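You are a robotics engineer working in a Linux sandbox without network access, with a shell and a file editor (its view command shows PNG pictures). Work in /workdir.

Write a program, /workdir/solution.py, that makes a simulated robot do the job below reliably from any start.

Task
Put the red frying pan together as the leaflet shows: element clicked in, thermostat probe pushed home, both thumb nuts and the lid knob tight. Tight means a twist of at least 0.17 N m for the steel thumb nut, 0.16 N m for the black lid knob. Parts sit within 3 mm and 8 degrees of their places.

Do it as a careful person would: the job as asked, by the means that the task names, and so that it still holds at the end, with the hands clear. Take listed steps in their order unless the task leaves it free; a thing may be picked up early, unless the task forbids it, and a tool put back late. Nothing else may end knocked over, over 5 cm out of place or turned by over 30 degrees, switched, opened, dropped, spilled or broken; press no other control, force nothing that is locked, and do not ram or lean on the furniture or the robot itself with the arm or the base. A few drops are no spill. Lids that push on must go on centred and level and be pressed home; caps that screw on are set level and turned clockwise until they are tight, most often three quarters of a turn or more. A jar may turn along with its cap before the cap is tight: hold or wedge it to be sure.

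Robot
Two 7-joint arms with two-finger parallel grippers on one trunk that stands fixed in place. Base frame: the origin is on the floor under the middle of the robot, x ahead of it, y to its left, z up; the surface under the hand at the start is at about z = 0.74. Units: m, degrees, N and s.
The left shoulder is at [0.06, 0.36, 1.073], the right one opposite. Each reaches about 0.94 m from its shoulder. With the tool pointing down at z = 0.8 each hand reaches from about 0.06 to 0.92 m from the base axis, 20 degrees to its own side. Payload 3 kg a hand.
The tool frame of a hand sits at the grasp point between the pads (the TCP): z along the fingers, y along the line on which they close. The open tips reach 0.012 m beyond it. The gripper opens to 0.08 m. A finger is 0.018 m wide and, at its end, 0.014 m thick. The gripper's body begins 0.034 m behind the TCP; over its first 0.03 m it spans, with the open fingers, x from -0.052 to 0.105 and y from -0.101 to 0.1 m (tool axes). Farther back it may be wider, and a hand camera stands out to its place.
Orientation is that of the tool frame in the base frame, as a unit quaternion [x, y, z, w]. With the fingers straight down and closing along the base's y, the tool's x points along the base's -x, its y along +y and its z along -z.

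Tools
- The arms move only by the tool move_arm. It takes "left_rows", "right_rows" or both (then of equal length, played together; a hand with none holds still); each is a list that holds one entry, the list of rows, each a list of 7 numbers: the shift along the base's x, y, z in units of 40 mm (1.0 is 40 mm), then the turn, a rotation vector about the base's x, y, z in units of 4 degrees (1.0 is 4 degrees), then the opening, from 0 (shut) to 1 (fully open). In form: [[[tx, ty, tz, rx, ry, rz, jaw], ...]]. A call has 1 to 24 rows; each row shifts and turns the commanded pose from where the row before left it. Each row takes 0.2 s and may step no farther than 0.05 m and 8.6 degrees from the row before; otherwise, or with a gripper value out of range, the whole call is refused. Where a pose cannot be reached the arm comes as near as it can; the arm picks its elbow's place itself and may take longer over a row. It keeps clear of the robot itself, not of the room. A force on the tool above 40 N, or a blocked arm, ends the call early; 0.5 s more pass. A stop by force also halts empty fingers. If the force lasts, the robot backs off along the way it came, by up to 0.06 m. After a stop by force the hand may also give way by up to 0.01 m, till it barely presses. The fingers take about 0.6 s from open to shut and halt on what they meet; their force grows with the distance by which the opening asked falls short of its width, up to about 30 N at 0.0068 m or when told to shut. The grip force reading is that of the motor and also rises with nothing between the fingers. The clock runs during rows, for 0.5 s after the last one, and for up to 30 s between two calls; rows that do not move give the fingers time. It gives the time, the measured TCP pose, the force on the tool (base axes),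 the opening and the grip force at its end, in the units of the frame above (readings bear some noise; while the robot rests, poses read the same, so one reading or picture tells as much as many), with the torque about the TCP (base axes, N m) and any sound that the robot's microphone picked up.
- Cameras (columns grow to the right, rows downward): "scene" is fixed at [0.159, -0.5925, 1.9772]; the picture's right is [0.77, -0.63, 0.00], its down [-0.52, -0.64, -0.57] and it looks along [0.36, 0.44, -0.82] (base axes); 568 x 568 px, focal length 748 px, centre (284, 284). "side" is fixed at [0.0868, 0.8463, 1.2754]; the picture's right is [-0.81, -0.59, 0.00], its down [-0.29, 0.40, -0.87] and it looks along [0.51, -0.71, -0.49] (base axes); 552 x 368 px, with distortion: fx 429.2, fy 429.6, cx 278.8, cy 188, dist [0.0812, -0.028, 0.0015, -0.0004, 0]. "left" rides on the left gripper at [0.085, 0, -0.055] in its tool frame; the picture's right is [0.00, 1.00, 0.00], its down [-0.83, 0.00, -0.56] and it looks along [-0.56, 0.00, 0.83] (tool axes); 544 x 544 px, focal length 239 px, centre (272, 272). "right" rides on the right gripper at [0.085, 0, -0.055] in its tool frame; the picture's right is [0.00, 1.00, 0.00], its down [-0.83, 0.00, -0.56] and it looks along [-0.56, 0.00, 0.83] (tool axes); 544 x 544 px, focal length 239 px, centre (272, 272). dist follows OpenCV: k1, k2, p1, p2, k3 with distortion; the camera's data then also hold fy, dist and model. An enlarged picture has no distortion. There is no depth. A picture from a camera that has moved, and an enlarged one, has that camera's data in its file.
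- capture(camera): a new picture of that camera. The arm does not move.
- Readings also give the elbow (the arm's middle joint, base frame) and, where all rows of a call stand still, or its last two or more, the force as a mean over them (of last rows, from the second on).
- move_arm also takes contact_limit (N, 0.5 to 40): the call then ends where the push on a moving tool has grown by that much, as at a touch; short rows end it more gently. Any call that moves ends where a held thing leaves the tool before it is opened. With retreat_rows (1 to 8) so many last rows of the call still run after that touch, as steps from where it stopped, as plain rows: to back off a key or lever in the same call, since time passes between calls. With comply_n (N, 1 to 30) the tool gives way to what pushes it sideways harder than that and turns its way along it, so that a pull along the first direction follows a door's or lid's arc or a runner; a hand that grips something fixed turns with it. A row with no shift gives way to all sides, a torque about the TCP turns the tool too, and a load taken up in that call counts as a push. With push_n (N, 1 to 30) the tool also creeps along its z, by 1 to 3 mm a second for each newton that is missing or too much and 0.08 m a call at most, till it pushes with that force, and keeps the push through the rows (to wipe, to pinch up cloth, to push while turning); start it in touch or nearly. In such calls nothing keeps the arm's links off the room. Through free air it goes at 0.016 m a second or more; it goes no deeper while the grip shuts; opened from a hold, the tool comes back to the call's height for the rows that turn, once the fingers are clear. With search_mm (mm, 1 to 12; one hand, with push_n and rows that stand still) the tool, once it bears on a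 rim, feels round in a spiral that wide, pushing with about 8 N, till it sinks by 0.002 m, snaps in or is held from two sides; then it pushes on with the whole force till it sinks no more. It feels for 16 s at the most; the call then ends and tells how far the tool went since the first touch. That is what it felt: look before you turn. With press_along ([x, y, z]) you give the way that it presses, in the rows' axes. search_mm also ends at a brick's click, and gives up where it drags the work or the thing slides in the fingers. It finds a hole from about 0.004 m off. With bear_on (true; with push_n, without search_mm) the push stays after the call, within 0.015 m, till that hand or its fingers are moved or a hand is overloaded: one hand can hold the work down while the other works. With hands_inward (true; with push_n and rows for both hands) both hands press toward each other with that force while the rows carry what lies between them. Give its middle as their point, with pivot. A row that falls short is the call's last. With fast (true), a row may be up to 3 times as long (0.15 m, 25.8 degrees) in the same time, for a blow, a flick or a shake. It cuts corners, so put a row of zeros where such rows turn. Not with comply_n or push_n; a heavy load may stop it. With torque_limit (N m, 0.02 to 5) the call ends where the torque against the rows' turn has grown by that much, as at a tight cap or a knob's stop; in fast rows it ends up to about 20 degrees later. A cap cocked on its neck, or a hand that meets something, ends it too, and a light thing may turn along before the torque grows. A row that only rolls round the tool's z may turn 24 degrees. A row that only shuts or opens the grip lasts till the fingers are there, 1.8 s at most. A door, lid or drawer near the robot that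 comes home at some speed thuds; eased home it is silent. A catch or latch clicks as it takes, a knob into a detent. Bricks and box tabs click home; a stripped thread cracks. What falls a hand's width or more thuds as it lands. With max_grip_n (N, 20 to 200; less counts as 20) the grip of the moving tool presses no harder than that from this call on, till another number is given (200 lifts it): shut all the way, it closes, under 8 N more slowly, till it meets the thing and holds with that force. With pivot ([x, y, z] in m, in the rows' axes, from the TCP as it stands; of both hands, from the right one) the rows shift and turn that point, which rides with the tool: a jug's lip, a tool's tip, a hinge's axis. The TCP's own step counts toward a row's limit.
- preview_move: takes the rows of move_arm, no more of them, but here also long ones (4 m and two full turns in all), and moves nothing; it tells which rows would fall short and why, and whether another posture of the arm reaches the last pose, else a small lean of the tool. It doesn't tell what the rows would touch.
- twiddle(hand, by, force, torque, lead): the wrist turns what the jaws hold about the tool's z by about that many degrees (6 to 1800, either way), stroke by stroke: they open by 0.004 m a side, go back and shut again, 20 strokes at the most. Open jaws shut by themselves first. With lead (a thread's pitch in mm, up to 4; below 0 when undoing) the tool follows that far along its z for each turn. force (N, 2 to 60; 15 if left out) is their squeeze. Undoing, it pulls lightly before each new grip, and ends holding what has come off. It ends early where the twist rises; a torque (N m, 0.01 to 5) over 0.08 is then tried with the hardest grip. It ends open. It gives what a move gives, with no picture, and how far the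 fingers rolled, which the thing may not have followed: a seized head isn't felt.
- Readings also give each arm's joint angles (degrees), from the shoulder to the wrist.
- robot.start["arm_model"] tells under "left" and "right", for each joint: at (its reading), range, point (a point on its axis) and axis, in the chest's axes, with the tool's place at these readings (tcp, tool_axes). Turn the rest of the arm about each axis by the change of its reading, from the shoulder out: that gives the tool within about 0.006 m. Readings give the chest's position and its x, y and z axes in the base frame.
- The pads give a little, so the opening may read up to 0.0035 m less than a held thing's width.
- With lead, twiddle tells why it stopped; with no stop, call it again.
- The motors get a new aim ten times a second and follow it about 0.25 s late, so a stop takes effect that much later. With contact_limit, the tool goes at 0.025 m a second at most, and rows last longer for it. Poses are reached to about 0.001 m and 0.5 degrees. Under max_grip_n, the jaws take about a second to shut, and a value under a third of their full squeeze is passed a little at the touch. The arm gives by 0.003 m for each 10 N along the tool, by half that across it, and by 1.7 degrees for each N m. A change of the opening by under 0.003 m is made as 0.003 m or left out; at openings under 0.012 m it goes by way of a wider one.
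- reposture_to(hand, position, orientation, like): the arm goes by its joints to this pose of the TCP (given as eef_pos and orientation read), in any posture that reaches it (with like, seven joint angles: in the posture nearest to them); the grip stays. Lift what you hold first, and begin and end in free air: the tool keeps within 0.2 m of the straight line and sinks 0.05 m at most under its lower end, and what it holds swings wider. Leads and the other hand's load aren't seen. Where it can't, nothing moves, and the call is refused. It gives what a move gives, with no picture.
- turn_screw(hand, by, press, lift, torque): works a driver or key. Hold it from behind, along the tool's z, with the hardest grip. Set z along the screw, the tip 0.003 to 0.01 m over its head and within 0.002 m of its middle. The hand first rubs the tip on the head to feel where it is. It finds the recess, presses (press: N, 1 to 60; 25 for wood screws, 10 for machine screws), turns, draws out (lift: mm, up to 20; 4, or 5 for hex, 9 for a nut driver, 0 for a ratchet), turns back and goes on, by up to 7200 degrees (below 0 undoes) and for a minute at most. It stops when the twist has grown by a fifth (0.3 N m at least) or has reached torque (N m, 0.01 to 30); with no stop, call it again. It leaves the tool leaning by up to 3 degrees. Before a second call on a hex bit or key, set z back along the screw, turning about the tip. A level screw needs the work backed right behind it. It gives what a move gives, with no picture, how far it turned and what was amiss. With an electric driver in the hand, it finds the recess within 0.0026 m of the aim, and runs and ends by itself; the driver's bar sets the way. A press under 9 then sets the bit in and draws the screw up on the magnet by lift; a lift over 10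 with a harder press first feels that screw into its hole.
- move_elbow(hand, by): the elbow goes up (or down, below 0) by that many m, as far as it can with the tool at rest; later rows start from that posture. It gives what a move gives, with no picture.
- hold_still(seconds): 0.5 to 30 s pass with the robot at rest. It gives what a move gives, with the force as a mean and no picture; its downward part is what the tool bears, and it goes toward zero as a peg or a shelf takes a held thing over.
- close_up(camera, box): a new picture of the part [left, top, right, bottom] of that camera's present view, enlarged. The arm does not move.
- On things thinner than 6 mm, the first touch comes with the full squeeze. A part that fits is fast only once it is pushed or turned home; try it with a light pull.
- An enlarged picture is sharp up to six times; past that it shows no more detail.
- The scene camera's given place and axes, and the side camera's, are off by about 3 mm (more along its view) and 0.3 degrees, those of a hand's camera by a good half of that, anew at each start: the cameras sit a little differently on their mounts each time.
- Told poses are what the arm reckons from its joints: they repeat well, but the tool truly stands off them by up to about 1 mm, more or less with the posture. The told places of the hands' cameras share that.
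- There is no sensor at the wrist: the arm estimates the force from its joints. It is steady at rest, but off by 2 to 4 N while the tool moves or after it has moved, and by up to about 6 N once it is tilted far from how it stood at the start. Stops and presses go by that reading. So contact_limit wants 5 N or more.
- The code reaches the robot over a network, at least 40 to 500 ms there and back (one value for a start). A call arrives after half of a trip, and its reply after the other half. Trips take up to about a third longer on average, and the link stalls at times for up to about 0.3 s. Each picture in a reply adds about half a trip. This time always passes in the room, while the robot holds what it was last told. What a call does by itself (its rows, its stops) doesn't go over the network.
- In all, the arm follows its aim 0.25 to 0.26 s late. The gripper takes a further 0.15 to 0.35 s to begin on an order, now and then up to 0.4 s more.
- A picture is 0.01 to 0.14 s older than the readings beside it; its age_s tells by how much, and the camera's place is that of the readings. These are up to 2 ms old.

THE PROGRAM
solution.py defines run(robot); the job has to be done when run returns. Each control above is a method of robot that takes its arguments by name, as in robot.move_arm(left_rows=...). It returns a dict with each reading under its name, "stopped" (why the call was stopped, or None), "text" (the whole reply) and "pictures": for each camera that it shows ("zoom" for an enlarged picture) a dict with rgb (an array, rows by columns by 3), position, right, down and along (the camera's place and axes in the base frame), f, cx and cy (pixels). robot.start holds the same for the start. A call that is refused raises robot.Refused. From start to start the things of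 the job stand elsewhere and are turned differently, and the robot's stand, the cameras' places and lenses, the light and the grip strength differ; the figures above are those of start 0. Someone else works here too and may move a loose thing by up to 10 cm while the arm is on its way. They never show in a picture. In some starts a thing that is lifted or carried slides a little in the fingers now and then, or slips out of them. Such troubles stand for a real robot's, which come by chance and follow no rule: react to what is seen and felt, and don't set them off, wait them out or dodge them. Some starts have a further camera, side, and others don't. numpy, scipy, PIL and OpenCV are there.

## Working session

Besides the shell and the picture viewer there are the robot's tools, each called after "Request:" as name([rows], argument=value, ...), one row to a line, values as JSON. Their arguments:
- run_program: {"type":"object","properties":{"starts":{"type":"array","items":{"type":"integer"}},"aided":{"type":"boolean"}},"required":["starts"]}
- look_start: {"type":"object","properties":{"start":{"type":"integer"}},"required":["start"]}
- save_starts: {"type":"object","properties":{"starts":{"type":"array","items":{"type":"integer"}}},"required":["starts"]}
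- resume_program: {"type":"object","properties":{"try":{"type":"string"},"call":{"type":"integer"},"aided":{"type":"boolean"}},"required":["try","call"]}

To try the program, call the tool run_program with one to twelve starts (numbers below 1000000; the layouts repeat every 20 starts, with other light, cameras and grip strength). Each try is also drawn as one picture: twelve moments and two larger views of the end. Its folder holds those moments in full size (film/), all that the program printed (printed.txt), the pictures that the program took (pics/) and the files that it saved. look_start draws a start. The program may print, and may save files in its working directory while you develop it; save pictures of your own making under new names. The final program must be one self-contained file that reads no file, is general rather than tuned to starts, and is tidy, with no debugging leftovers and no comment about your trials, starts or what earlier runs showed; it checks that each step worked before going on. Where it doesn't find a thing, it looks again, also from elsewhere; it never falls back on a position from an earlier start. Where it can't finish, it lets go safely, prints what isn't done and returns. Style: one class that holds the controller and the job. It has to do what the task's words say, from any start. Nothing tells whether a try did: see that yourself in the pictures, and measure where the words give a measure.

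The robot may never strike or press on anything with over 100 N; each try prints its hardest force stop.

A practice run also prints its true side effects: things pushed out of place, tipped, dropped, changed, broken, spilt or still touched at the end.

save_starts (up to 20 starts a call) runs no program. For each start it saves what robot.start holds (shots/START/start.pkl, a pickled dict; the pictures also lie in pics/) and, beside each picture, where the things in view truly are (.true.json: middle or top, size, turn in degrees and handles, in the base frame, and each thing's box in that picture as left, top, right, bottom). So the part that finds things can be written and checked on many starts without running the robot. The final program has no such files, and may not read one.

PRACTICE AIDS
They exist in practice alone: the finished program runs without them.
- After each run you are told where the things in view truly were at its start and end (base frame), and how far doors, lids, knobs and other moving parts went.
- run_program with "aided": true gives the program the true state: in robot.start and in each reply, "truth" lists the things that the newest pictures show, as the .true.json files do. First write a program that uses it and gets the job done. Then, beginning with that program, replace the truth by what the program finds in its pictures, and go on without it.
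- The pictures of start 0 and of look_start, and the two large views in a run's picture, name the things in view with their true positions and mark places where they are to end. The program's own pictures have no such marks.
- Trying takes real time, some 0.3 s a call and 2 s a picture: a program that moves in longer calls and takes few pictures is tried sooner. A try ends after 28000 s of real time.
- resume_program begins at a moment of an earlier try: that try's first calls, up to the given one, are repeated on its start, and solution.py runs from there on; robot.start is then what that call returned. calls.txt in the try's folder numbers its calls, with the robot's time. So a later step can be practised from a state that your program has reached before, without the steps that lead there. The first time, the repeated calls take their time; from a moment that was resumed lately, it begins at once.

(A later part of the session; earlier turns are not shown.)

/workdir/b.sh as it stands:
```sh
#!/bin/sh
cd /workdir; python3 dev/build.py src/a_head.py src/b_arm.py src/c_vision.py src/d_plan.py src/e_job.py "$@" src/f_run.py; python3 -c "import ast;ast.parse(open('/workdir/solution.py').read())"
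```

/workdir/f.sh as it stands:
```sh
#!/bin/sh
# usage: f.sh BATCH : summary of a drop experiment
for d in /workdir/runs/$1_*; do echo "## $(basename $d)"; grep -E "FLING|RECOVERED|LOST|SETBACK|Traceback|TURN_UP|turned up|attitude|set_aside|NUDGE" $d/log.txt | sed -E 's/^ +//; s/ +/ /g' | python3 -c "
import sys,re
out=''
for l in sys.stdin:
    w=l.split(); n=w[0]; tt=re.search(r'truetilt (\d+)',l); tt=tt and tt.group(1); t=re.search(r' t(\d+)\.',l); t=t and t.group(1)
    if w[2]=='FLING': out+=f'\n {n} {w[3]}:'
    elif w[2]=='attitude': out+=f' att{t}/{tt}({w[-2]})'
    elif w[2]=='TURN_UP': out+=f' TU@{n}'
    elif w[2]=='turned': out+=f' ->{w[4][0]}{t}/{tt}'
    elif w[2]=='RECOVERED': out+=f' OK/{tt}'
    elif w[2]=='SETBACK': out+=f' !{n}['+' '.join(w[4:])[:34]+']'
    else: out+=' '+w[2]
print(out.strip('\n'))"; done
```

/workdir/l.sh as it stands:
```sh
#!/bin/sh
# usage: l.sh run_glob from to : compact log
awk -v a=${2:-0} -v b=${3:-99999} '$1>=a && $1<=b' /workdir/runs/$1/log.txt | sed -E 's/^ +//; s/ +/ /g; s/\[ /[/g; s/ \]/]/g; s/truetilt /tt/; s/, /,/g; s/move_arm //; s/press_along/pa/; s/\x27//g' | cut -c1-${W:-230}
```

```bash
cd /workdir; head -c 29000 src/e_job.py
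```

```text
    # ------------------------------------------------------------ handling things

    def use(self, hand):
        """Makes this the hand at work, with the other one out of its way."""
        if self.hand not in (None, hand):
            self.travel(self.hand, PARKING[self.hand])
        self.hand = hand

    def headroom(self, hand, tool):
        points, allowance = hand_points(round(self.jaw[hand]))
        points = apply(tool, points)
        if self.load:
            points = np.vstack([points, apply(tool @ self.held, envelope(self.load.kind))])
            allowance = np.pad(allowance, (0, len(points) - len(allowance)))
        return min(clearance(points, self.others(), allowance), points[:, 2].min() - TABLE)

    def travel(self, hand, goal, tolerance=3.0):
        """Goes to the goal on the lowest way that keeps clear of all that is known."""
        if self.twisted(hand) and not self.load:
            self.rise(hand, max(0.0, 1040.0 - self.tool(hand)[2, 3]))
            with suppress(Setback):
                self.untwist(hand)
        start = self.tool(hand)
        for height in min(start[2, 3], goal[2, 3]) + np.arange(0.0, 330.0, 15.0):
            up, over = (raised(pose, max(0.0, height - pose[2, 3])) for pose in (start, goal))
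            if all(self.headroom(hand, tool) > 20.0 for tool in (up, *self.between(hand, up, over, 20.0))):
                break
        self.go(hand, up, over, goal, stride=28.0 if self.load else 38.0, tolerance=tolerance)

    def rise(self, hand, height):
        self.go(hand, raised(self.tool(hand), height), stride=12.0)

    def lower(self, hand, tool, above):
        """Brings the empty hand from the pose above down to the pose tool, unless it meets something."""
        self.go(hand, above, tolerance=0.5)
        self.move(hand, tool, stride=5.0, contact_limit=8.0)
        if norm((self.tool(hand) - tool)[:3, 3]) > 2.5:
            self.balked.append((hand, tool))
            raise Setback(f"the {hand} hand met something on its way down")

    def remeasure(self, thing, views):
        before, thing.pose = thing.pose, self.confirm(thing, views, thing.kind, thing.pose)
        if norm(rotation_between(before, thing.pose)) > 20.0:
            raise Setback(f"the {thing.kind} lies otherwise than it seemed")

    def approach(self, hand, thing, grip):
        """Measures the thing from two sides and brings the open fingers around it."""
        kind, form = thing.kind, SHAPES[thing.kind]
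        self.use(hand)
        self.grip, self.jaw[hand] = grip, grip.opening
        above = raised(grip.pose, HEIGHT[kind] - grip.pose[2, 3] + FINGERTIP + 20.0)
        if tumbled(thing.pose):
            above = grip.pose @ frame(z=-55.0)
        last_eye = (thing.pose @ above @ CAMERA_MOUNT)[:3, 3]
        views = [self.look_at(hand, apply(thing.pose, form.middle), form.radius, yaw_of(thing.pose @ above), thing, [last_eye])]
        self.remeasure(thing, views)
        self.travel(hand, thing.pose @ above)
        self.remeasure(thing, [*views, self.look(hand, apply(thing.pose, form.middle), form.radius, thing)])
        self.lower(hand, thing.pose @ grip.pose, thing.pose @ above)

    def grasp(self, hand, thing, grip):
        self.approach(hand, thing, grip)
        if not self.close_on(hand, grip.width):
            thing.missed = True
            self.set_jaw(hand, grip.opening)
            raise Setback(f"the fingers missed the {thing.kind}")
        self.load, self.held = thing, inverse(self.tool(hand)) @ thing.pose

    def fetch(self, thing, route):
        thing.pose = thing.pose @ route.take
        self.grasp(route.hand, thing, route.grip)
        if thing.kind == "probe":
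            self.draw_out(route.hand)
        self.rise(route.hand, 35.0)
        self.check_load(route.hand)

    def draw_out(self, hand):
        """Draws the held probe back if its pin is in the port."""
        seat = self.seat_of(STEPS[-1])
        x, y, z = apply(inverse(seat), self.load.pose[:3, 3])
        if max(abs(x), abs(z)) < 8.0 and -27.0 < y < 5.0:
            self.move(hand, shifted(self.tool(hand), (-29.0 - y) * seat[:3, 1]), stride=3.0)

    def check_load(self, hand):
        """Measures how the load sits in the fingers, in which it may have slid."""
        kind, form = self.load.kind, SHAPES[self.load.kind]
        if not self.holds(hand, self.grip.width):
            raise Setback(f"the {kind} slipped out of the fingers")
        view = self.close_up(hand, apply(self.tool(hand) @ self.held, form.middle), form.radius + 12.0)
        spread = PINCHED if self.grip.width < 6.0 else GRIPPED
        pose, support = self.best_fit([view], kind, view.tool @ self.held, spread, view.tool, 50)
        if support > 0.5:
            self.held = inverse(view.tool) @ pose
        if support <= 0.5 or tilt_of(self.grip.pose @ self.held) > 20.0:
            raise Setback(f"the {kind} has shifted in the fingers")

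    def carrying(self, pose):
        """The pose of the tool that puts the load at this pose."""
        return pose @ inverse(self.held)

    def load_pose(self):
        return self.tool(self.hand) @ self.held

    def touch_down(self, hand, goal, lead_in):
        """Brings the load over the goal and lowers it until it bears."""
        self.travel(hand, self.carrying(raised(goal, lead_in + 24.0)))
        self.check_load(hand)
        self.go(hand, *(self.carrying(raised(goal, lead_in + height)) for height in (24.0, 6.0)),
                stride=8.0, tolerance=0.45)
        self.move(hand, self.carrying(raised(goal, -4.0)), stride=2.0, contact_limit=6.0)

    def height_over(self, goal):
        return self.load_pose()[2, 3] - goal[2, 3]

    def let_go(self, hand):
        thing, self.load.pose, self.load = self.load, self.load_pose(), None
        self.set_jaw(hand, self.grip.opening)
        top = apply(thing.pose, envelope(thing.kind))[:, 2].max()
        self.rise(hand, top - self.tool(hand)[2, 3] + FINGERTIP + 12.0)

    def set_aside(self, thing, step, then):
        """Moves a part to a place from where it can be taken to its seat when the things stand as they will then."""
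        now, kind, seat = self.others(thing), thing.kind, assembled(self.fitted["stand"].pose)[step.name].pose

        def effort(spot):
            onward = self.route(kind, spot, seat, then, PARTS[kind].stations)[0]
            return np.inf if onward > AWKWARD - 2.0 else onward + self.route(kind, thing.pose, spot, now)[0] - taking

        taking = self.cost_of_taking(thing, now)
        spot = None if taking == np.inf else self.free_spot(thing, now + then, effort)
        if spot is None:
            return False
        _, route = self.route(kind, thing.pose, spot, now)
        self.fetch(thing, route)
        self.touch_down(route.hand, spot @ route.put, 2.0)
        self.let_go(route.hand)
        return True

    def turn_up(self, thing):
        """Sets a tumbled part down again as near to upright as the hand can, and looks how it lies then."""
        route, tool = self.righting(thing)
        if tool is None:
            return False
        thing.pose = thing.pose @ route.take
        self.grasp(route.hand, thing, route.grip)
        self.rise(route.hand, 45.0)
        self.travel(route.hand, raised(tool, 25.0))
        self.set_down(route.hand)
        self.find_again()
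        return True

    def back_off(self):
        """After a setback: lifts the hand and sets down what it holds, or notes that it fell."""
        hand, thing = self.hand, self.load
        self.play(hand, self.still(hand, 5))
        if thing and self.opening(hand) < 0.5 * self.grip.width:
            x, y, _ = self.load_pose()[:3, 3]
            thing.pose = frame(x, y, self.floor_at((x, y, 0.0)), yaw_of(self.load_pose()))
            thing.missed, self.load = True, None
        try:
            self.rise(hand, np.clip(1100.0 - self.tool(hand)[2, 3], 0.0, 40.0))
        except Setback:
            self.untwist(hand)
        if self.load:
            held = new_grip(inverse(self.held), self.grip.width, self.grip.opening)

            def best_turn(spot):
                return self.best_turn(hand, thing.kind, spot, held, self.others())

            spot = self.free_spot(thing, self.others(), lambda spot: best_turn(spot)[0])
            spot = thing.pose if spot is None else spot @ best_turn(spot)[1]
            self.travel(hand, self.carrying(raised(spot, 40.0)))
            self.set_down(hand)

    def set_down(self, hand):
        """Lowers the load where it is until it bears, and lets it go."""
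        self.move(hand, raised(self.tool(hand), TABLE - 8.0 - self.load_pose()[2, 3]), stride=3.0, contact_limit=6.0)
        self.load.missed = True
        self.let_go(hand)

    def persist(self, action, *arguments, tries=8):
        """Runs an action, and after each setback runs it anew."""
        for remaining in reversed(range(tries)):
            try:
                if self.unsettled:
                    self.back_off()
                    self.unsettled = False
                self.find_again()
                return action(*arguments)
            except Setback as setback:
                self.unsettled = True
                if not remaining:
                    raise
                print(f"Trying again: {setback}")

    # ------------------------------------------------------------ getting ready

    def measure_stand(self):
        """Measures the stand as a whole or, once the pan may hide it, by its port."""
        stand, name = self.fitted["stand"], "port" if "element" in self.fitted else "stand"
        views = self.look_twice(self.nearest_hand(apply(stand.pose, SHAPES[name].middle)), name, stand.pose, 0.0, stand)
        self.realign(SHAPES[name], stand.pose, self.confirm(stand, views, name, stand.pose), play=0.0)

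    def place_stand(self):
        """Draws the stand a little way if a step would be out of reach or too near the leaflet."""
        stand = self.fitted["stand"]
        for _ in range(3):
            self.measure_stand()
            if "pan" in self.fitted:
                return
            trays = self.all_of("tray")

            def cost(shift):
                pose = shifted(stand.pose, shift)
                if shift.any() and min(clearance(apply(pose, footprint("stand")), self.others(*self.fitted.values(), *trays)),
                                       clearance(apply(pose, ring(80.0, 0.0)[:, :3]), trays)) < 3.0:
                    return np.inf
                return max(0.0, self.hardship(pose) - 3.0)

            shifts = [np.array([x, y, 0.0]) for x, y in product(np.arange(-42.0, 43.0, 6.0), repeat=2)]
            _, shift = cheapest([(0.02 * norm(shift) + 0.7 * shift.any(), shift) for shift in shifts
                                 if norm(self.dragged + shift) < LONGEST_DRAG], cost)
            if shift is None or not shift.any():
                return
            self.drag_stand(shift)

    def drag_stand(self, shift):
        """Pinches the stand's wall on the leading side and slides it over the table."""
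        stand, options = self.fitted["stand"], []
        for hand, angle, yaw in product(HANDS, (90, 60, 120, 35, 145, -35, -145, -55, -125), (90, -90)):
            tool = stand.pose @ frame(yaw=angle) @ frame(83.0, 0.0, 60.0, yaw) @ DOWN
            lead = unit((tool - stand.pose)[:2, 3]) @ unit(shift[:2])
            options.append((self.strain(hand, tool) + 4.0 * (1.0 - lead), (hand, tool)))
        _, choice = cheapest(options, lambda option: self.crowding(option[1], 34, self.others(stand)))
        if choice is None:
            return
        hand, tool = choice
        self.use(hand)
        self.jaw[hand] = 34.0
        self.travel(hand, raised(tool, 45.0))
        self.lower(hand, tool, raised(tool, 45.0))
        if self.close_on(hand, 18.0):
            self.move(hand, shifted(tool, shift), stride=3.0, rest=3)
            shift = (self.tool(hand) - tool)[:3, 3] * (1.0, 1.0, 0.0)
            self.dragged += shift
            self.realign(SHAPES["stand"], stand.pose, shifted(stand.pose, shift))
        self.set_jaw(hand, 34.0)
        self.rise(hand, 45.0)

    def loose(self, kind):
        return [thing for thing in self.others(*self.fitted.values()) if thing.kind == kind]

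    def clear_the_way(self):
        """Sets aside the small parts that the growing pan would shut in."""
        whole = list(assembled(self.fitted["stand"].pose).values())
        for index, step in reversed(list(enumerate(STEPS))):
            if step.kind in (later.kind for later in STEPS[index + 1:]) or SPAN[step.kind] > 60.0:
                continue
            gone = {earlier.kind for earlier in STEPS[:index]} - {step.kind}
            for thing in self.loose(step.kind):
                then = whole[:index + 1] + [other for other in self.others(thing, *self.fitted.values())
                                            if other.kind not in gone]
                if self.cost_of_taking(thing, then) > 4.0:
                    self.set_aside(thing, step, then)

    def make_room(self):
        """Sees to it that all can be done where the stand is, at first and whenever it has been moved."""
        stand = self.fitted["stand"]
        if self.planned_for is None or norm((stand.pose - self.planned_for)[:2, 3]) > 15.0:
            self.place_stand()
            self.clear_the_way()
            self.planned_for = stand.pose.copy()

    # ------------------------------------------------------------ the steps of the leaflet

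    def aim(self, hand, step, yaw):
        """Measures the marks by which a step finds its seat."""
        views = None
        for name, bearer, offset in step.marks:
            thing = self.fitted[bearer]
            views = views or self.look_twice(hand, name, thing.pose @ offset, yaw, thing)
            expected = thing.pose @ offset
            found = self.confirm(thing, views, name, expected, SETTLING if name == "handle" else LEVEL)
            self.realign(SHAPES[name], expected, found)

    def prepare(self, thing, step):
        """The route of the part to its seat, once it has been given a handier place or attitude if it needs one."""
        for remaining in reversed(range(5)):
            cost, route = self.route(step.kind, thing.pose, self.seat_of(step), self.others(thing), PARTS[step.kind].stations)
            if cost < AWKWARD or not remaining:
                break
            if not (tumbled(thing.pose) and self.turn_up(thing) or self.set_aside(thing, step, self.others(thing))):
                break
        if not route:
            raise Setback(f"no hand can take the {step.name} to its place")
        return route

    def bring(self, thing, step):
        """Takes the part to its first station."""
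        part, route = PARTS[step.kind], self.prepare(thing, step)
        hand = route.hand
        self.use(hand)
        if self.on_stand(thing.pose[:3, 3]) and thing.pose[2, 3] > TABLE + 10.0:
            self.fetch(thing, route)
        for _ in range(3):
            self.aim(hand, step, yaw_of(self.seat_of(step) @ route.put @ route.grip.pose))
            if not self.load:
                self.fetch(thing, route)
            goal = self.seat_of(step) @ route.put @ part.stations[0]
            self.touch_down(hand, goal, part.lead_in)
            for options in ({}, {"search_mm": 4.0})[:1 + part.pegged]:
                if self.height_over(goal) > LEEWAY:
                    self.press(hand, 8.0, **options)
            if self.height_over(goal) < LEEWAY:
                return
            self.rise(hand, part.lead_in + 20.0)
        raise Setback(f"the {step.name} doesn't go down into its place")

    def take_hold(self, thing, step):
        """Grasps a part that is already on its way into its seat."""
        _, route = self.route(step.kind, thing.pose, self.seat_of(step), self.others(thing))
        if not route:
            raise Setback(f"no hand can get at the {step.name}")
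        thing.pose = thing.pose @ route.take
        self.grasp(route.hand, thing, route.grip)

    def draw_over_socket(self, hand):
        """Draws the tilted dish until the low side of its hole meets the socket, so that the high side falls past it."""
        self.move(hand, shifted(self.tool(hand), 2.2 * levelled(self.load_pose())[:3, 1]), stride=0.8, rest=2)

    def clicked(self):
        return any("snap" in sound or "click" in sound for sound in self.sounds)

    def click_in(self, hand):
        """Presses the held element down harder and harder. True once its catch has been heard."""
        for newtons in (15.0, 22.0, 27.0, 30.0):
            if not self.clicked():
                self.press(hand, newtons)
        if not self.clicked():
            self.move(hand, raised(self.tool(hand), -11.0), stride=1.5, rest=3)
        return self.clicked()

    def way_left(self, seat):
        return (seat - self.load_pose())[:3, 3] @ seat[:3, 1]

    def find_port(self, hand, seat):
        """Slides the held probe along the tongue and pokes about the port until the pin goes in."""
        across, along = seat[:3, :2].T
        x, y, _ = apply(inverse(seat), self.load_pose()[:3, 3])
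        start = shifted(self.tool(hand), -x * across - (y + PORT_DEPTH + 4.5) * along)
        for aside, up in POKES:
            before = shifted(start, aside * across + (0.0, 0.0, up))
            self.go(hand, before, stride=3.0, tolerance=0.4)
            for _ in range(3):
                self.move(hand, shifted(before, 11.0 * along), stride=1.0, contact_limit=6.0)
                if self.way_left(seat) < PORT_DEPTH - 3.5:
                    return
                if self.way_left(seat) < PORT_DEPTH + 1.0:
                    break
        self.go(hand, start, stride=3.0)
        raise Setback("the probe doesn't find the port")

    def push_home(self, hand, step):
        """Pushes the held probe into the port, harder and harder. True once it goes no farther."""
        seat = self.seat_of(step)
        if self.way_left(seat) > PORT_DEPTH - 3.5:
            self.find_port(hand, seat)
        for newtons in (8.0, 11.0, 14.0, 18.0, 22.0, 26.0):
            before = self.way_left(seat)
            self.press(hand, newtons, seat[:3, 1], rows=6 if before < 3.0 else 16)
            left = self.way_left(seat)
            if left < -2.0 or (newtons > 10.0 and left < 1.5 and before - left < 0.7):
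                return True
        return False

    def tighten(self, thing, step):
        """Runs a nut or the knob down its stud and wrings it. True if it is tight."""
        _, choice = self.turning_hand(step.kind, thing.pose, self.others(thing))
        if choice is None:
            raise Setback(f"no hand has room to turn the {step.name}")
        hand, turn = choice
        thing.pose = levelled(thing.pose) @ turn
        self.approach(hand, thing, PARTS[step.kind].grips[0])
        if not self.engaged(thing, step):
            raise Setback(f"the {step.name} isn't on its stud")
        thing.pose, bottom = levelled(thing.pose), self.seat_of(step)[2, 3]
        thread = np.clip(thing.pose[2, 3] - bottom, 0.5, PARTS[step.kind].stations[0][2, 3]) + 1.5
        tight = resisted = False
        for _ in range(int(360.0 * thread / PITCH / STROKE)):
            rolled, stopped = self.twiddle(hand, TIGHT) if step.kind == "nut" else self.turn_knob(hand)
            thing.pose[2, 3] = max(bottom, thing.pose[2, 3] - PITCH * rolled / 360.0)
            self.go(hand, thing.pose @ self.grip.pose, stride=5.0, tolerance=0.8)
            tight, resisted = stopped and resisted and rolled < 0.6 * STROKE, stopped
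            if tight:
                break
        if step.kind == "nut":
            self.twiddle(hand, 3.0 * TIGHT)
        else:
            tight = self.wring_knob(hand) or tight
        self.rise(hand, 30.0)
        return tight

    def twiddle(self, hand, torque):
        """Turns what lies between the jaws by a stroke. Gives the angle and whether the twist reached torque."""
        reply = self.command("twiddle", hand=hand, by=STROKE, force=60.0, lead=PITCH, torque=torque)
        self.set_jaw(hand, self.grip.opening)
        if reply["stopped"] and "torque" not in reply["stopped"]:
            raise Setback("the turning was stopped by force")
        return reply["fingers rolled"], bool(reply["stopped"])

    def roll(self, hand, angle, stride, **options):
        """Turns the hand clockwise about the vertical. True if the limit on the torque stopped it."""
        count = int(np.ceil(angle / stride))
        self.play(hand, [self.row(hand, DOWN, frame(yaw=-angle / count) @ DOWN)] * count, **options)
        return "torque" in (self.reading["stopped"] or "")

    def bear_on_knob(self, hand):
        """The lid would spin with its knob, so the hand presses it into the pan while it turns."""
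        if not self.close_on(hand, self.grip.width):
            self.set_jaw(hand, self.grip.opening)
            raise Setback("the fingers missed the knob")
        self.press(hand, BEARING_DOWN["push_n"], rows=6)

    def turn_knob(self, hand):
        """Turns the knob by a stroke. Gives the angle and whether the twist stopped it."""
        start = self.tool(hand)
        self.bear_on_knob(hand)
        stopped = self.roll(hand, STROKE, 6.0, **BEARING_DOWN)
        self.set_jaw(hand, self.grip.opening)
        return abs(wrap(yaw_of(start) - yaw_of(self.tool(hand)))), stopped

    def wring_knob(self, hand):
        """Gives the last twist slowly. True if it reaches its limit, or the lid takes enough of it to slip."""
        def twist(**options):
            readings = []
            for _ in range(6):
                if self.roll(hand, 5.0, 2.0, **options):
                    return np.inf
                readings.append(self.reading[f"{hand}_wrist_torque"][2])
            return np.mean(readings)

        idle = twist()
        self.bear_on_knob(hand)
        tight = self.roll(hand, 26.0, 2.0, **BEARING_DOWN) or twist(**BEARING_DOWN) - idle > 0.2
        self.set_jaw(hand, self.grip.opening)
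        return tight

    def misplacement(self, thing, step):
        return apply(inverse(self.seat_of(step)), thing.pose[:3, 3])

    def engaged(self, thing, step):
        """Whether the part is in its seat or on its way into it."""
        part, (x, y, z) = PARTS[step.kind], self.misplacement(thing, step)
        behind, above = part.stations[0][1:3, 3]
        turn = wrap(yaw_of(thing.pose) - yaw_of(self.seat_of(step)), SHAPES[step.kind].period or 1e-6)
        return (np.hypot(x, y - np.clip(y, behind, 0.0)) < part.play and -4.0 < z < above + LEEWAY
                and abs(turn) < 7.0 and tilt_of(thing.pose) < 7.0)

    def seated(self, thing, step):
        _, y, z = self.misplacement(thing, step)
        return self.engaged(thing, step) and z < LEEWAY and y > -PARTS[step.kind].play

    def inspect(self, thing, step):
        """Measures the part that was let go. True if it sits in its seat."""
        seat, hand = self.seat_of(step), self.hand
        views = self.look_twice(hand, step.kind, thing.pose, yaw_of(self.tool(hand)), thing)
        expected = frame(*thing.pose[:2, 3], seat[2, 3], yaw_of(thing.pose))
        thing.pose = self.confirm(thing, views, step.kind, expected, LEVEL if step.kind in SCREWS else SETTLING)
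        if step.kind == "probe" or not self.seated(thing, step):
            self.measure_stand()
        return self.seated(thing, step)

    def fit_part(self, step):
        self.make_room()
        thing, fast = self.choose(step), True
        if not (self.engaged if step.kind in SCREWS + PUSH_FITS else self.seated)(thing, step):
            self.bring(thing, step)
        if step.kind in PUSH_FITS:
            if not self.load:
                self.take_hold(thing, step)
            fast = self.click_in(self.hand) if step.kind == "element" else self.push_home(self.hand, step)
        if self.load and step.kind == "dish":
            self.draw_over_socket(self.hand)
        if self.load:
            self.let_go(self.hand)
        if step.kind in SCREWS:
            fast = self.tighten(thing, step)
        if not self.inspect(thing, step):
            raise Setback(f"the {step.name} doesn't sit right")
        if not fast:
            raise Setback(f"the {step.name} isn't fast yet")
        thing.pose = frame(*thing.pose[:2, 3], self.seat_of(step)[2, 3], yaw_of(thing.pose))
        self.fitted[step.name], self.sounds = thing, []

    def choose(self, step):
        """The loose part that is on its way into the step's seat, or else the one that is easiest to take there."""
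        def cost(thing):
            if self.engaged(thing, step):
                return -1.0
            return self.route(step.kind, thing.pose, self.seat_of(step), self.others(thing), PARTS[step.kind].stations)[0]

        return min(self.loose(step.kind), key=cost)

    def calibrate_hands(self):
        """Calibrates both hand cameras, against another background if the first won't do."""
        for hand in reversed(HANDS):
            self.use(hand)
            for x, y in SURVEY_PLACES[hand]:
                if self.calibrate(hand):
                    break
                self.travel(hand, frame(x, y, 1085.0) @ DOWN)

    def work(self):
        try:
            self.persist(self.calibrate_hands, tries=2)
            self.persist(self.take_stock, tries=2)
            for step in STEPS:
                self.persist(self.fit_part, step)
        except Setback as setback:
            print(f"Not done: {', '.join(step.name for step in STEPS if step.name not in self.fitted)} ({setback})")
        self.leave()

    def leave(self):
        """Lets go of what is still held and takes the hand away."""
        for attempt in range(4):
            with suppress(Setback):
                if self.load and attempt > 1:
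                    self.set_down(self.hand)
                if self.unsettled:
                    self.back_off()
                return self.travel(self.hand, PARKING[self.hand])
            self.unsettled = True
```

```bash
cd /workdir; tail -c +29001 src/e_job.py; cat src/f_run.py; cat dev/log.py; cat dev/e5.py
```

```text
def run(robot):
    PanAssembler(robot).work()

import pickle, time, traceback
np.set_printoptions(precision=1,suppress=True,linewidth=200)
NAMES={'stand':'stand','dish':'reflector','element':'element','pan':'red pan','handle':'handle','nut':'nut','lid':'glass','knob':'knob','probe':'probe','tray':'tray','leaflet':'leaflet'}
OFF={'stand':(0,37.5),'handle':(-19,0),'probe':(0,-11.5),'leaflet':(0,-96.5)}
def true_pose(kind,t):
    z=t['foot_top_z'][0]*1000+(2 if kind=='handle' else 0)
    return frame(t['centre'][0]*1000,t['centre'][1]*1000,z,t['yaw'])@frame(*OFF.get(kind,(0,0)))
def show(p): return f"{p[:3,3]} y{yaw_of(p):.1f} t{tilt_of(p):.1f}"
class Counted:
    def __init__(s,r): s.r=r; s.n=0; s.start=r.start; s.Refused=r.Refused; s.truth=r.start.get('truth') or []; s.t=0; s.first=s.truth
    def __getattr__(s,name):
        def call(**a):
            s.n+=1; rep=getattr(s.r,name)(**a)
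            if rep.get('truth'): s.truth=rep['truth']
            s.t=rep.get('time_s',s.t); return rep
        return call
class PanAssembler(PanAssembler):
    def __init__(s,robot):
        s.out=open('log.txt','w'); s.records=[]; s.states={}; s.sup=[]; s.t0=time.time()
        super().__init__(Counted(robot))
    def log(s,*a): print(f"{s.robot.n:4d} {s.robot.t:5.0f}",*a,file=s.out,flush=True)
    def err(s,kind,pose):
        kind=kind.replace('tumbled ','')
        T=[(true_pose(kind,t),t) for t in s.robot.truth if kind in NAMES and NAMES[kind] in t['name']]
        if not T: return ''
        p,t=min(T,key=lambda e:norm((e[0]-pose)[:3,3]))
        return f"err {(pose-p)[:3,3]} y{wrap(yaw_of(pose)-yaw_of(p),SHAPES[kind].period or 1e-6):.1f} truetilt {t['tilt']}"
    def command(s,name,**a):
        try: r=super().command(name,**a)
        except Setback as e: s.log('  REFUSED',e); raise
        h=a.get('hand') or ('left' if 'left_rows' in a else 'right')
        if r['stopped'] or r.get('heard') or name not in('move_arm','twiddle') or 'push_n' in a or a.get('torque',0)>.3:
            s.log('   >',name,h[0],{k:(np.round(v,2).tolist() if k=='press_along' else v) for k,v in a.items() if 'rows' not in k and k!='hand'},show(s.tool(h)),'F',np.round(r[h+'_ft_force'],1).tolist(),'T',np.round(r[h+'_wrist_torque'],2).tolist(),'w',round(s.opening(h),1),'STOP:'+str(r['stopped'])[13:90] if r['stopped'] else '',
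              {k:v for k,v in r.items() if not k.startswith(('left_','right_','chest','stopped in','stops so','the hardest','strokes')) and k not in('text','pictures','stopped','time_s','truth') and 'joints allow' not in k} or '')
        return r
    def make_view(s,hand,picture):
        v=super().make_view(hand,picture); v.n=s.robot.n; v.truth=s.robot.truth; return v
    def keep(s,what,views,**d):
        s.records.append(dict(what=what,n=s.robot.n,views=[{k:x for k,x in vars(v).items() if k not in('rgb','tone')} for v in views],**d))
        pickle.dump(s.records,open('records.pkl','wb'))
    def best_fit(s,views,name,pose,spread,anchor=None,trials=20):
        p,sup=super().best_fit(views,name,pose,spread,anchor,trials)
        if trials>4:
            s.keep('measure',views,name=name,pose=pose,a=[spread,anchor],k={},result=p,sup=sup,held=s.held,load=s.load and s.load.kind)
            s.log('  M' if spread not in (TILTED,LYING) else '  MT',name,[v.n for v in views],f"sup {sup:.2f} {show(p)} d{(p-pose)[:3,3]} {s.err(name,p)}")
        return p,sup
    def find_attitude(s,views,kind,place):
        t=time.time(); p,sup=super().find_attitude(views,kind,place)
        s.keep('attitude',views,kind=kind,place=place,result=p,sup=sup)
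        s.log('  attitude',kind,p is not None and (show(p),s.err(kind,p)),round(sup,2),round(time.time()-t)); return p,sup
    def turn_up(s,thing):
        s.log('TURN_UP',thing.kind,show(thing.pose)); r=super().turn_up(thing); s.log(' turned up',r,show(thing.pose),s.err(thing.kind,thing.pose)); return r
    def go(s,hand,*w,**k):
        try: super().go(hand,*w,**k)
        except Setback as e:
            s.log('  GO FAILED',show(w[-1]),'at',show(s.tool(hand)),s.reading[hand+'_joint angles'],[v for k,v in s.reading.items() if 'reach' in k]); raise
        j=s.reading[hand+'_joint angles']
        if abs(j[2])>60 or abs(j[4])>75: s.log('  twisted',hand,show(s.tool(hand)),np.round(j),np.round(s.posture(hand,s.tool(hand))))
    def find(s,views,kind,count,known,floor=None,around=None):
        ps=super().find(views,kind,count,known,floor,around)
        s.keep('find',views,kind=kind,count=count,known=[dict(vars(t)) for t in known],floor=floor,around=around,result=ps,first=s.robot.first)
        keep=s.robot.truth; s.robot.truth=[t for v in views for t in v.truth]
        s.log('  find',kind,count,[show(p)+' '+s.err(kind,p) for p in ps]); s.robot.truth=keep; return ps
    def calibrate(s,hand):
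        ok=super().calibrate(hand); d=inverse(CAMERA_MOUNT)@s.mount[hand]; s.log('calibrate',hand,ok,d[:3,3],rotation_between(np.eye(4),d)*10); return ok
    def fetch(s,thing,route):
        s.log(' fetch',thing.kind,route.hand,'grip',show(route.grip.pose),'w',route.grip.width); super().fetch(thing,route)
    def check_load(s,hand):
        super().check_load(hand); d=s.grip.pose@s.held; s.log('  held off',d[:3,3],rotation_between(np.eye(4),d),'w',round(s.opening(hand),1))
    def touch_down(s,hand,goal,lead):
        super().touch_down(hand,goal,lead); s.log('  touch_down',round(s.height_over(goal),1),'xy',(s.load_pose()-goal)[:2,3])
    def let_go(s,hand):
        s.log('  let_go',show(s.load_pose())); super().let_go(hand)
    def set_aside(s,thing,*a):
        s.log('set_aside',thing.kind,show(thing.pose)); r=super().set_aside(thing,*a); s.log(' aside',r,show(thing.pose)); return r
    def wring_knob(s,hand):
        r=super().wring_knob(hand); s.log('  wring_knob',r); return r
    def roll(s,hand,angle,stride,**o):
        r=super().roll(hand,angle,stride,**o)
        if not o: s.log('   roll',angle,s.reading[hand+'_wrist_torque'][2],'g',s.reading[hand+'_finger_force'])
        return r
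    def drag_stand(s,shift): s.log('drag',shift); super().drag_stand(shift)
    def back_off(s): s.log('BACK_OFF'); super().back_off()
    def locate(s,thing): s.log('LOCATE',thing.kind,show(thing.pose)); return super().locate(thing)
    def inspect(s,thing,step):
        r=super().inspect(thing,step); s.log(' inspect',step.name,r,s.misplacement(thing,step),'tilt',round(tilt_of(thing.pose),1)); return r
    def persist(s,action,*a,**k):
        def logged(*a):
            s.states[s.robot.n]=pickle.dumps({k:v for k,v in vars(s).items() if k not in('robot','reading','out','records','states','sup','t0','calibrate_hands','take_stock','fit_part')}); pickle.dump(s.states,open('states.pkl','wb'))
            s.log('==',action.__name__,a[0].name if a else '',f'real {time.time()-s.t0:.0f}')
            try: return action(*a)
            except Setback as e: s.log('SETBACK',e); raise
        return super().persist(logged,*a,**k)
    def restore(s,blob):
        import base64,zlib
        vars(s).update({k:v for k,v in pickle.loads(zlib.decompress(base64.b64decode(blob))).items() if k not in('balked',)})
        s.calibrate_hands=s.take_stock=lambda:None; s.calibrate_hands.__name__='skip'
        global STEPS
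        todo=s.fit_part; s.fit_part=lambda step: step.name in s.fitted or todo(step); s.fit_part.__name__='fit_part'
    def work(s):
        if 'BLOB' in globals(): s.restore(BLOB)
        try: super().work()
        except Exception: s.log(traceback.format_exc()); raise
        s.log('END',f'real {time.time()-s.t0:.0f}')
    def find_port(s,hand,seat):
        n=s.robot.n; z=s.tool(hand)[2,3]
        try: super().find_port(hand,seat)
        finally: s.log('  find_port calls',s.robot.n-n,apply(inverse(seat),s.load_pose()[:3,3]),'dz',round(s.tool(hand)[2,3]-z,1))

class PanAssembler(PanAssembler):
    def seat_of(s, step): return assembled(s.fitted['stand'].pose)[step.name].pose
    def fling(s, step):
        rng = s.rng; thing = s.subject = min(s.loose(step.kind), key=lambda t: tumbled(t.pose) + rng.random() * .5)
        route = s.prepare(thing, step); hand = route.hand; start = thing.pose[:3, 3].copy()
        s.fetch(thing, route)
        for _ in range(200):
            place = start + rng.uniform(0.1, 0.8) * (s.seat_of(step)[:3, 3] - start) + np.r_[rng.normal(0, 25, 2), 0]
            tool = frame(*place[:2], rng.uniform(830, 880), yaw_of(s.tool(hand))) @ turned([rng.uniform(-30, 30), rng.uniform(-60, 60), 0]) @ DOWN
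            if s.headroom(hand, tool) > 22 and s.strain(hand, tool) < 3 and tilt_of(tool @ s.held) > 35 and place[0] > 360 and norm((place - s.fitted['stand'].pose[:3, 3])[:2]) > 125: break
        else: tool = raised(s.tool(hand), 40) @ turned([0, 35, 0])
        s.travel(hand, tool); s.log('FLING', step.kind, show(s.load_pose()))
        s.jaw[hand] = 80.; s.play(hand, s.still(hand, 8))
        x, y, _ = s.load_pose()[:3, 3]
        thing.pose = frame(x, y, s.floor_at((x, y, 0.0)), yaw_of(s.load_pose())); thing.missed, s.load = True, None
        s.unsettled = True
    def recover(s, step):
        thing = s.subject
        route = s.prepare(thing, step); s.fetch(thing, route)
        s.log('RECOVERED', step.kind, s.err(step.kind, s.load_pose()), 'held tilt', round(tilt_of(s.load_pose())))
        s.back_off(); thing.missed = False; thing.pose = frame(*thing.pose[:2, 3], s.floor_at(thing.pose[:3, 3]), yaw_of(thing.pose))
    def work(s):
        s.rng = np.random.default_rng(int(abs(s.reading['right_eef_pos'][1]) * 1e6) + int(s.robot.start['pictures']['left']['rgb'].sum() % 9973))
        if 'BLOB' in globals():
            import base64, zlib
            vars(s).update(pickle.loads(zlib.decompress(base64.b64decode(BLOB))))
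            s.persist(s.recover, [x for x in STEPS if x.kind == s.subject.kind][0], tries=5); s.log('END'); return
        s.persist(s.calibrate_hands, tries=2); s.persist(s.take_stock, tries=2)
        for kind in s.rng.permutation(KINDS)[:COUNT]:
            step = [x for x in STEPS if x.kind == kind][0]
            if time.time() - s.t0 > 1700: break
            try:
                s.persist(s.fling, step, tries=2); s.persist(s.recover, step, tries=5)
            except Setback as e:
                s.log('LOST', kind, e); s.subject.missed = False
            except Exception: s.log(traceback.format_exc()); raise
        s.log('END', f'real {time.time()-s.t0:.0f}')
KINDS, COUNT = ['nut', 'handle', 'knob', 'probe', 'element', 'handle'], 4
```

```bash
cd /workdir; ./b.sh; ./f.sh 052; W=190 ./l.sh 052_start115 30 80
```

```text
## 052_start112
 31 handle: att155/154(0.67) TU@42 ->T0/0 !69[right hand fell short] OK/0
 103 knob: att60/44(0.34) att98/44(0.39) att119/44(0.34) att94/44(0.2) att99/44(0.41) att65/44(0.19) att94/44(0.25) att98/44(0.36) att67/44(0.29) att88/44(0.21) att144/44(0.28) att67/44(0.22) att84/44(0.23) att96/44(0.21) att50/44(0.31) att91/44(0.2) att96/44(0.35) att66/44(0.22) att93/44(0.34) att80/44(0.22) att64/44(0.21) att93/44(0.21) att76/44(0.25) att65/44(0.21) att100/44(0.34) att98/44(0.37) att146/44(0.3) att85/44(0.2) att114/44(0.41) att72/44(0.19) LOST
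 418 element: att86/163(0.15) att87/163(0.11) att76/163(0.16) att66/163(0.15) att163/163(0.77) TU@460 ->F163/163 set_aside !460[hand can take the element to its p] TU@462 ->F163/163 set_aside !462[hand can take the element to its p] TU@464 ->F163/163 set_aside !464[hand can take the element to its p] TU@466 ->F163/163 set_aside !466[hand can take the element to its p] TU@468 ->F163/163 set_aside !468[hand can take the element to its p] LOST
## 052_start113
 32 element: OK/4
 69 handle: att41/180(0.37) att62/0(0.35) att52/0(0.19) att85/0(0.34) att60/180(0.36) att113/180(0.24) att43/180(0.36) att88/0(0.24) att81/0(0.39) att97/0(0.45) att57/180(0.35) att76/180(0.24) att66/180(0.3) att82/0(0.17) att101/0(0.35) att83/0(0.39) att70/180(0.4) att76/0(0.26) att83/180(0.38) att104/0(0.2) att101/0(0.32) att97/0(0.41) att10/180(0.42) att106/0(0.22) att63/180(0.29) att75/0(0.25) att52/0(0.25) att98/0(0.47) att36/180(0.53) att113/0(0.26) LOST
## 052_start114
 30 element: set_aside !39[hand can take the element to its p] set_aside !41[hand can take the element to its p] set_aside !43[hand can take the element to its p] set_aside !45[hand can take the element to its p] set_aside !47[hand can take the element to its p] LOST
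 63 probe: att89/90(0.82) TU@76 ->T0/0 OK/0 !121[pictures don't show the nut where ]
 141 nut: att0/0(0.89) set_aside !151[hand can take the first nut to its] set_aside !153[hand can take the first nut to its] set_aside !155[hand can take the first nut to its] set_aside !157[hand can take the first nut to its] set_aside !159[hand can take the first nut to its] LOST
 173 knob: att95/102(0.21) att57/102(0.19) att95/102(0.19) att98/104(0.2) att82/103(0.2) att68/104(0.2) att118/104(0.39) att141/104(0.19) att64/104(0.19) att151/104(0.21) att84/102(0.38) att66/104(0.2) att95/104(0.2) att94/104(0.26) att96/104(0.25) att83/104(0.21) att65/103(0.21) att68/102(0.21) att27/102(0.42) att85/103(0.21) att39/104(0.15) att63/104(0.21) att73/104(0.2) att84/102(0.2) att15/104(0.38) att85/104(0.21) att62/103(0.2) att61/104(0.18) att67/102(0.2) att111/104(0.21) LOST
## 052_start115
 31 knob: att98/98(0.82) TU@40 !48[fingers missed the knob] att98/98(0.82) TU@56 !66[fingers missed the knob] att98/98(0.84) TU@74 !84[fingers missed the knob] att98/98(0.81) TU@92 !102[fingers missed the knob] att98/98(0.79) TU@110 !120[fingers missed the knob] LOST
 133 handle: OK/0
 171 nut: OK/0
 210 handle: OK/0
## 052_start116
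 33 probe: att177/0(0.9) TU@42 ->F177/0 set_aside !42[hand can take the probe to its pla] TU@44 ->F177/0 set_aside !44[hand can take the probe to its pla] TU@46 ->F177/0 set_aside !46[hand can take the probe to its pla] TU@48 ->F177/0 set_aside !48[hand can take the probe to its pla] TU@50 ->F177/0 set_aside !50[hand can take the probe to its pla] LOST
 64 knob: att61/102(0.26) att89/102(0.15) att113/102(0.45) att62/101(0.57) att68/101(0.22) att66/101(0.2) att148/101(0.47) att159/102(0.48) att86/102(0.18) att62/101(0.21) att83/101(0.17) att108/102(0.41) att115/102(0.25) att85/101(0.2) att165/101(0.65) TU@166 !168[pictures don't show the knob where] att112/102(0.21) att125/102(0.22) att34/101(0.21) att131/102(0.24) att68/101(0.19) att108/102(0.21) att112/102(0.19) att107/101(0.21) att60/101(0.24) att75/102(0.25) att65/101(0.18) att152/101(0.22) att73/102(0.21) att34/101(0.22) att155/101(0.25) att74/102(0.25) att62/102(0.29) att87/101(0.32) LOST
## 052_start117
 33 knob: att63/63(0.84) TU@44 !56[fingers missed the knob] att63/63(0.83) TU@66 !78[fingers missed the knob] att63/63(0.8) TU@88 !100[fingers missed the knob] att64/63(0.66) TU@110 !121[fingers missed the knob] att63/63(0.81) TU@131 !143[fingers missed the knob] LOST
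 157 handle: att13/13(0.74) OK/13
 198 handle: att14/15(0.78) OK/19
 238 element: att6/7(0.96) OK/7
## 052_start118
 30 probe: att90/90(0.92) TU@39 !49[left hand met something on its way] TU@51 !62[right hand met something on its wa] TU@64 att0/0(0.79) ->T0/0 OK/0
 116 element: att146/146(0.89) TU@125 att71/166(0.18) att65/166(0.15) att86/167(0.12) att79/168(0.17) att93/168(0.11) att124/168(0.25) !197[element is nowhere to be seen] att66/168(0.19) att65/169(0.14) att82/169(0.15) att101/169(0.16) att83/169(0.13) att63/169(0.2) att92/169(0.16) att63/169(0.16) att97/169(0.15) att80/169(0.11) att82/170(0.12) att77/170(0.19) att60/170(0.17) att63/171(0.18) att102/171(0.12) att84/172(0.15) att86/172(0.14) att61/173(0.19) att73/173(0.17) att66/173(0.17) att95/174(0.14) att104/174(0.13) att88/174(0.11) att77/174(0.2) LOST
## 052_start119
 30 knob: att103/103(0.78) TU@39 !49[fingers missed the knob] att103/103(0.76) TU@59 ->T0/0 OK/0
 106 nut: att0/0(0.77) OK/0
 144 handle: set_aside OK/0
 207 element: att55/56(0.78) TU@220 ->F55/56 set_aside !220[hand can take the element to its p] TU@222 ->F55/56 set_aside !222[hand can take the element to its p] TU@224 ->F55/56 set_aside !224[hand can take the element to its p] TU@226 ->F55/56 set_aside !226[hand can take the element to its p] TU@228 ->F55/56 set_aside !228[hand can take the element to its p] LOST
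## 052_start120
 28 nut: set_aside !41[hand can take the first nut to its] set_aside !43[hand can take the first nut to its] set_aside !45[hand can take the first nut to its] set_aside !47[hand can take the first nut to its] LOST
 63 element: OK/0
 99 knob: att152/150(0.8) TU@108 !120[fingers missed the knob] att171/172(0.94) TU@130 !141[fingers missed the knob] att171/172(0.84) TU@151 att98/98(0.93) ->T98/98 TU@171 att62/63(0.82) ->T62/63 TU@192 !200[fingers missed the knob] att63/63(0.83) TU@209 ->T0/0 OK/0 !251[pictures don't show the handle whe]
 269 handle: att12/12(0.82) OK/12
## 052_start121
 30 element: att26/27(0.92) OK/27
 73 knob: att167/172(0.95) TU@84 !98[fingers missed the knob] att172/172(0.97) TU@108 !117[fingers missed the knob] att171/172(0.95) TU@125 !137[fingers missed the knob] att171/172(0.94) TU@147 !157[fingers missed the knob] att172/172(0.94) TU@167 !177[fingers missed the knob] LOST
 193 handle: OK/0
 232 probe: att178/180(0.76) TU@241 ->F178/180 set_aside !241[hand can take the probe to its pla] TU@243 ->F178/180 set_aside !243[hand can take the probe to its pla] TU@245 ->F178/180 set_aside !245[hand can take the probe to its pla] TU@247 ->F178/180 set_aside !247[hand can take the probe to its pla] TU@249 ->F178/180 set_aside !249[hand can take the probe to its pla] LOST
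30 85 M knob [30] sup 1.00 [310.4 -206.6 780.] y-89.9 t0.7 d[-0.4 0.4 0.7] err [0.4 -0.6 1.] y0.0 tt0
30 85 held off [-0.6 0. 1.1] [0.1 0.4 -0.2] w 38.0
31 88 FLING knob [426.8 -37. 841.2] y-99.2 t59.6
32 91 BACK_OFF
34 94 LOCATE knob [426.8 -37. 744.] y-99.2 t0.0
36 100 find knob 1 []
40 105 M knob [38,40] sup 0.34 [461.1 -80.2 744.9] y-0.0 t0.7 d[4.4 -9.2 0.9] err [-1.9 -4.2 7.9] y-0.0 tt98
40 105 attitude knob ([472.1 -64.9 767.] y83.1 t98.1,err [9.1 11.1 30.] y-0.0 tt98) 0.82 36
40 105 == recover knob real 312
40 105 TURN_UP knob [472.1 -64.9 767.] y83.1 t98.1
42 126 M knob [42] sup 0.29 [471.4 -70.9 764.1] y-126.7 t0.0 d[-0.7 -6. -2.9] err [8.4 5.1 27.1] y-0.0 tt98
42 126 MT knob [42] sup 1.00 [472. -65.4 765.6] y-127.1 t97.2 d[-0.1 -0.5 -1.4] err [9. 10.6 28.6] y-0.0 tt98
44 130 M knob [42,44] sup 0.19 [473. -61.8 768.4] y-127.1 t0.0 d[0.9 3.5 2.8] err [10. 14.2 31.4] y0.0 tt98
44 130 MT knob [42,44] sup 0.87 [472. -65.1 765.8] y-127.0 t97.7 d[-0.1 0.2 0.2] err [9. 10.9 28.8] y-0.0 tt98
48 141 SETBACK the fingers missed the knob
48 141 BACK_OFF
50 144 LOCATE knob [472. -65.1 765.8] y-127.0 t97.7
52 150 find knob 1 []
56 156 M knob [54,56] sup 0.32 [463.1 -81.1 744.3] y-0.0 t1.5 d[3.9 -11.8 0.3] err [-0.9 -5.1 5.3] y-0.0 tt98
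56 156 attitude knob ([473.7 -65.5 766.9] y65.1 t98.2,err [9.7 10.5 27.9] y0.0 tt98) 0.82 16
56 156 == recover knob real 392
56 156 TURN_UP knob [473.7 -65.5 766.9] y65.1 t98.2
58 173 M knob [58] sup 0.28 [472.4 -71.8 764.1] y-127.1 t0.0 d[-1.3 -6.3 -2.9] err [8.4 4.2 25.1] y0.0 tt98
58 173 MT knob [58] sup 1.00 [473.3 -66.2 765.8] y-127.6 t97.3 d[-0.4 -0.6 -1.1] err [9.3 9.8 26.8] y-0.0 tt98
60 176 M knob [58,60] sup 0.18 [470.1 -73.7 762.1] y-127.6 t0.0 d[-3.2 -7.6 -3.7] err [6.1 2.3 23.1] y0.0 tt98
60 176 MT knob [58,60] sup 0.88 [473.2 -66.1 765.9] y-127.5 t97.7 d[-0.2 0. 0.1] err [9.2 9.9 26.9] y-0.0 tt98
66 190 SETBACK the fingers missed the knob
66 190 BACK_OFF
68 193 LOCATE knob [473.2 -66.1 765.9] y-127.5 t97.7
70 199 find knob 1 []
74 205 M knob [72,74] sup 0.25 [466.7 -79.2 735.9] y0.0 t1.4 d[6.4 -8.9 -8.1] err [1.7 -1.2 -3.1] y0.0 tt98
74 205 attitude knob ([474.5 -67. 767.] y59.7 t98.2,err [9.5 11. 28.] y0.0 tt98) 0.84 17
74 205 == recover knob real 463
74 205 TURN_UP knob [474.5 -67. 767.] y59.7 t98.2
76 222 M knob [76] sup 0.29 [473.8 -72.5 764.9] y-128.0 t0.0 d[-0.7 -5.5 -2.] err [8.8 5.5 25.9] y0.0 tt98
76 222 MT knob [76] sup 1.00 [474.1 -67.4 765.7] y-128.4 t97.2 d[-0.3 -0.4 -1.2] err [9.1 10.6 26.7] y0.0 tt98
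78 226 M knob [76,78] sup 0.22 [478.9 -62.3 764.2] y-128.4 t0.0 d[4.7 5.1 -1.6] err [13.9 15.7 25.2] y0.0 tt98
78 226 MT knob [76,78] sup 0.88 [474.2 -67.4 765.9] y-128.4 t97.8 d[0.1 0. 0.2] err [9.2 10.6 26.9] y0.0 tt98
```

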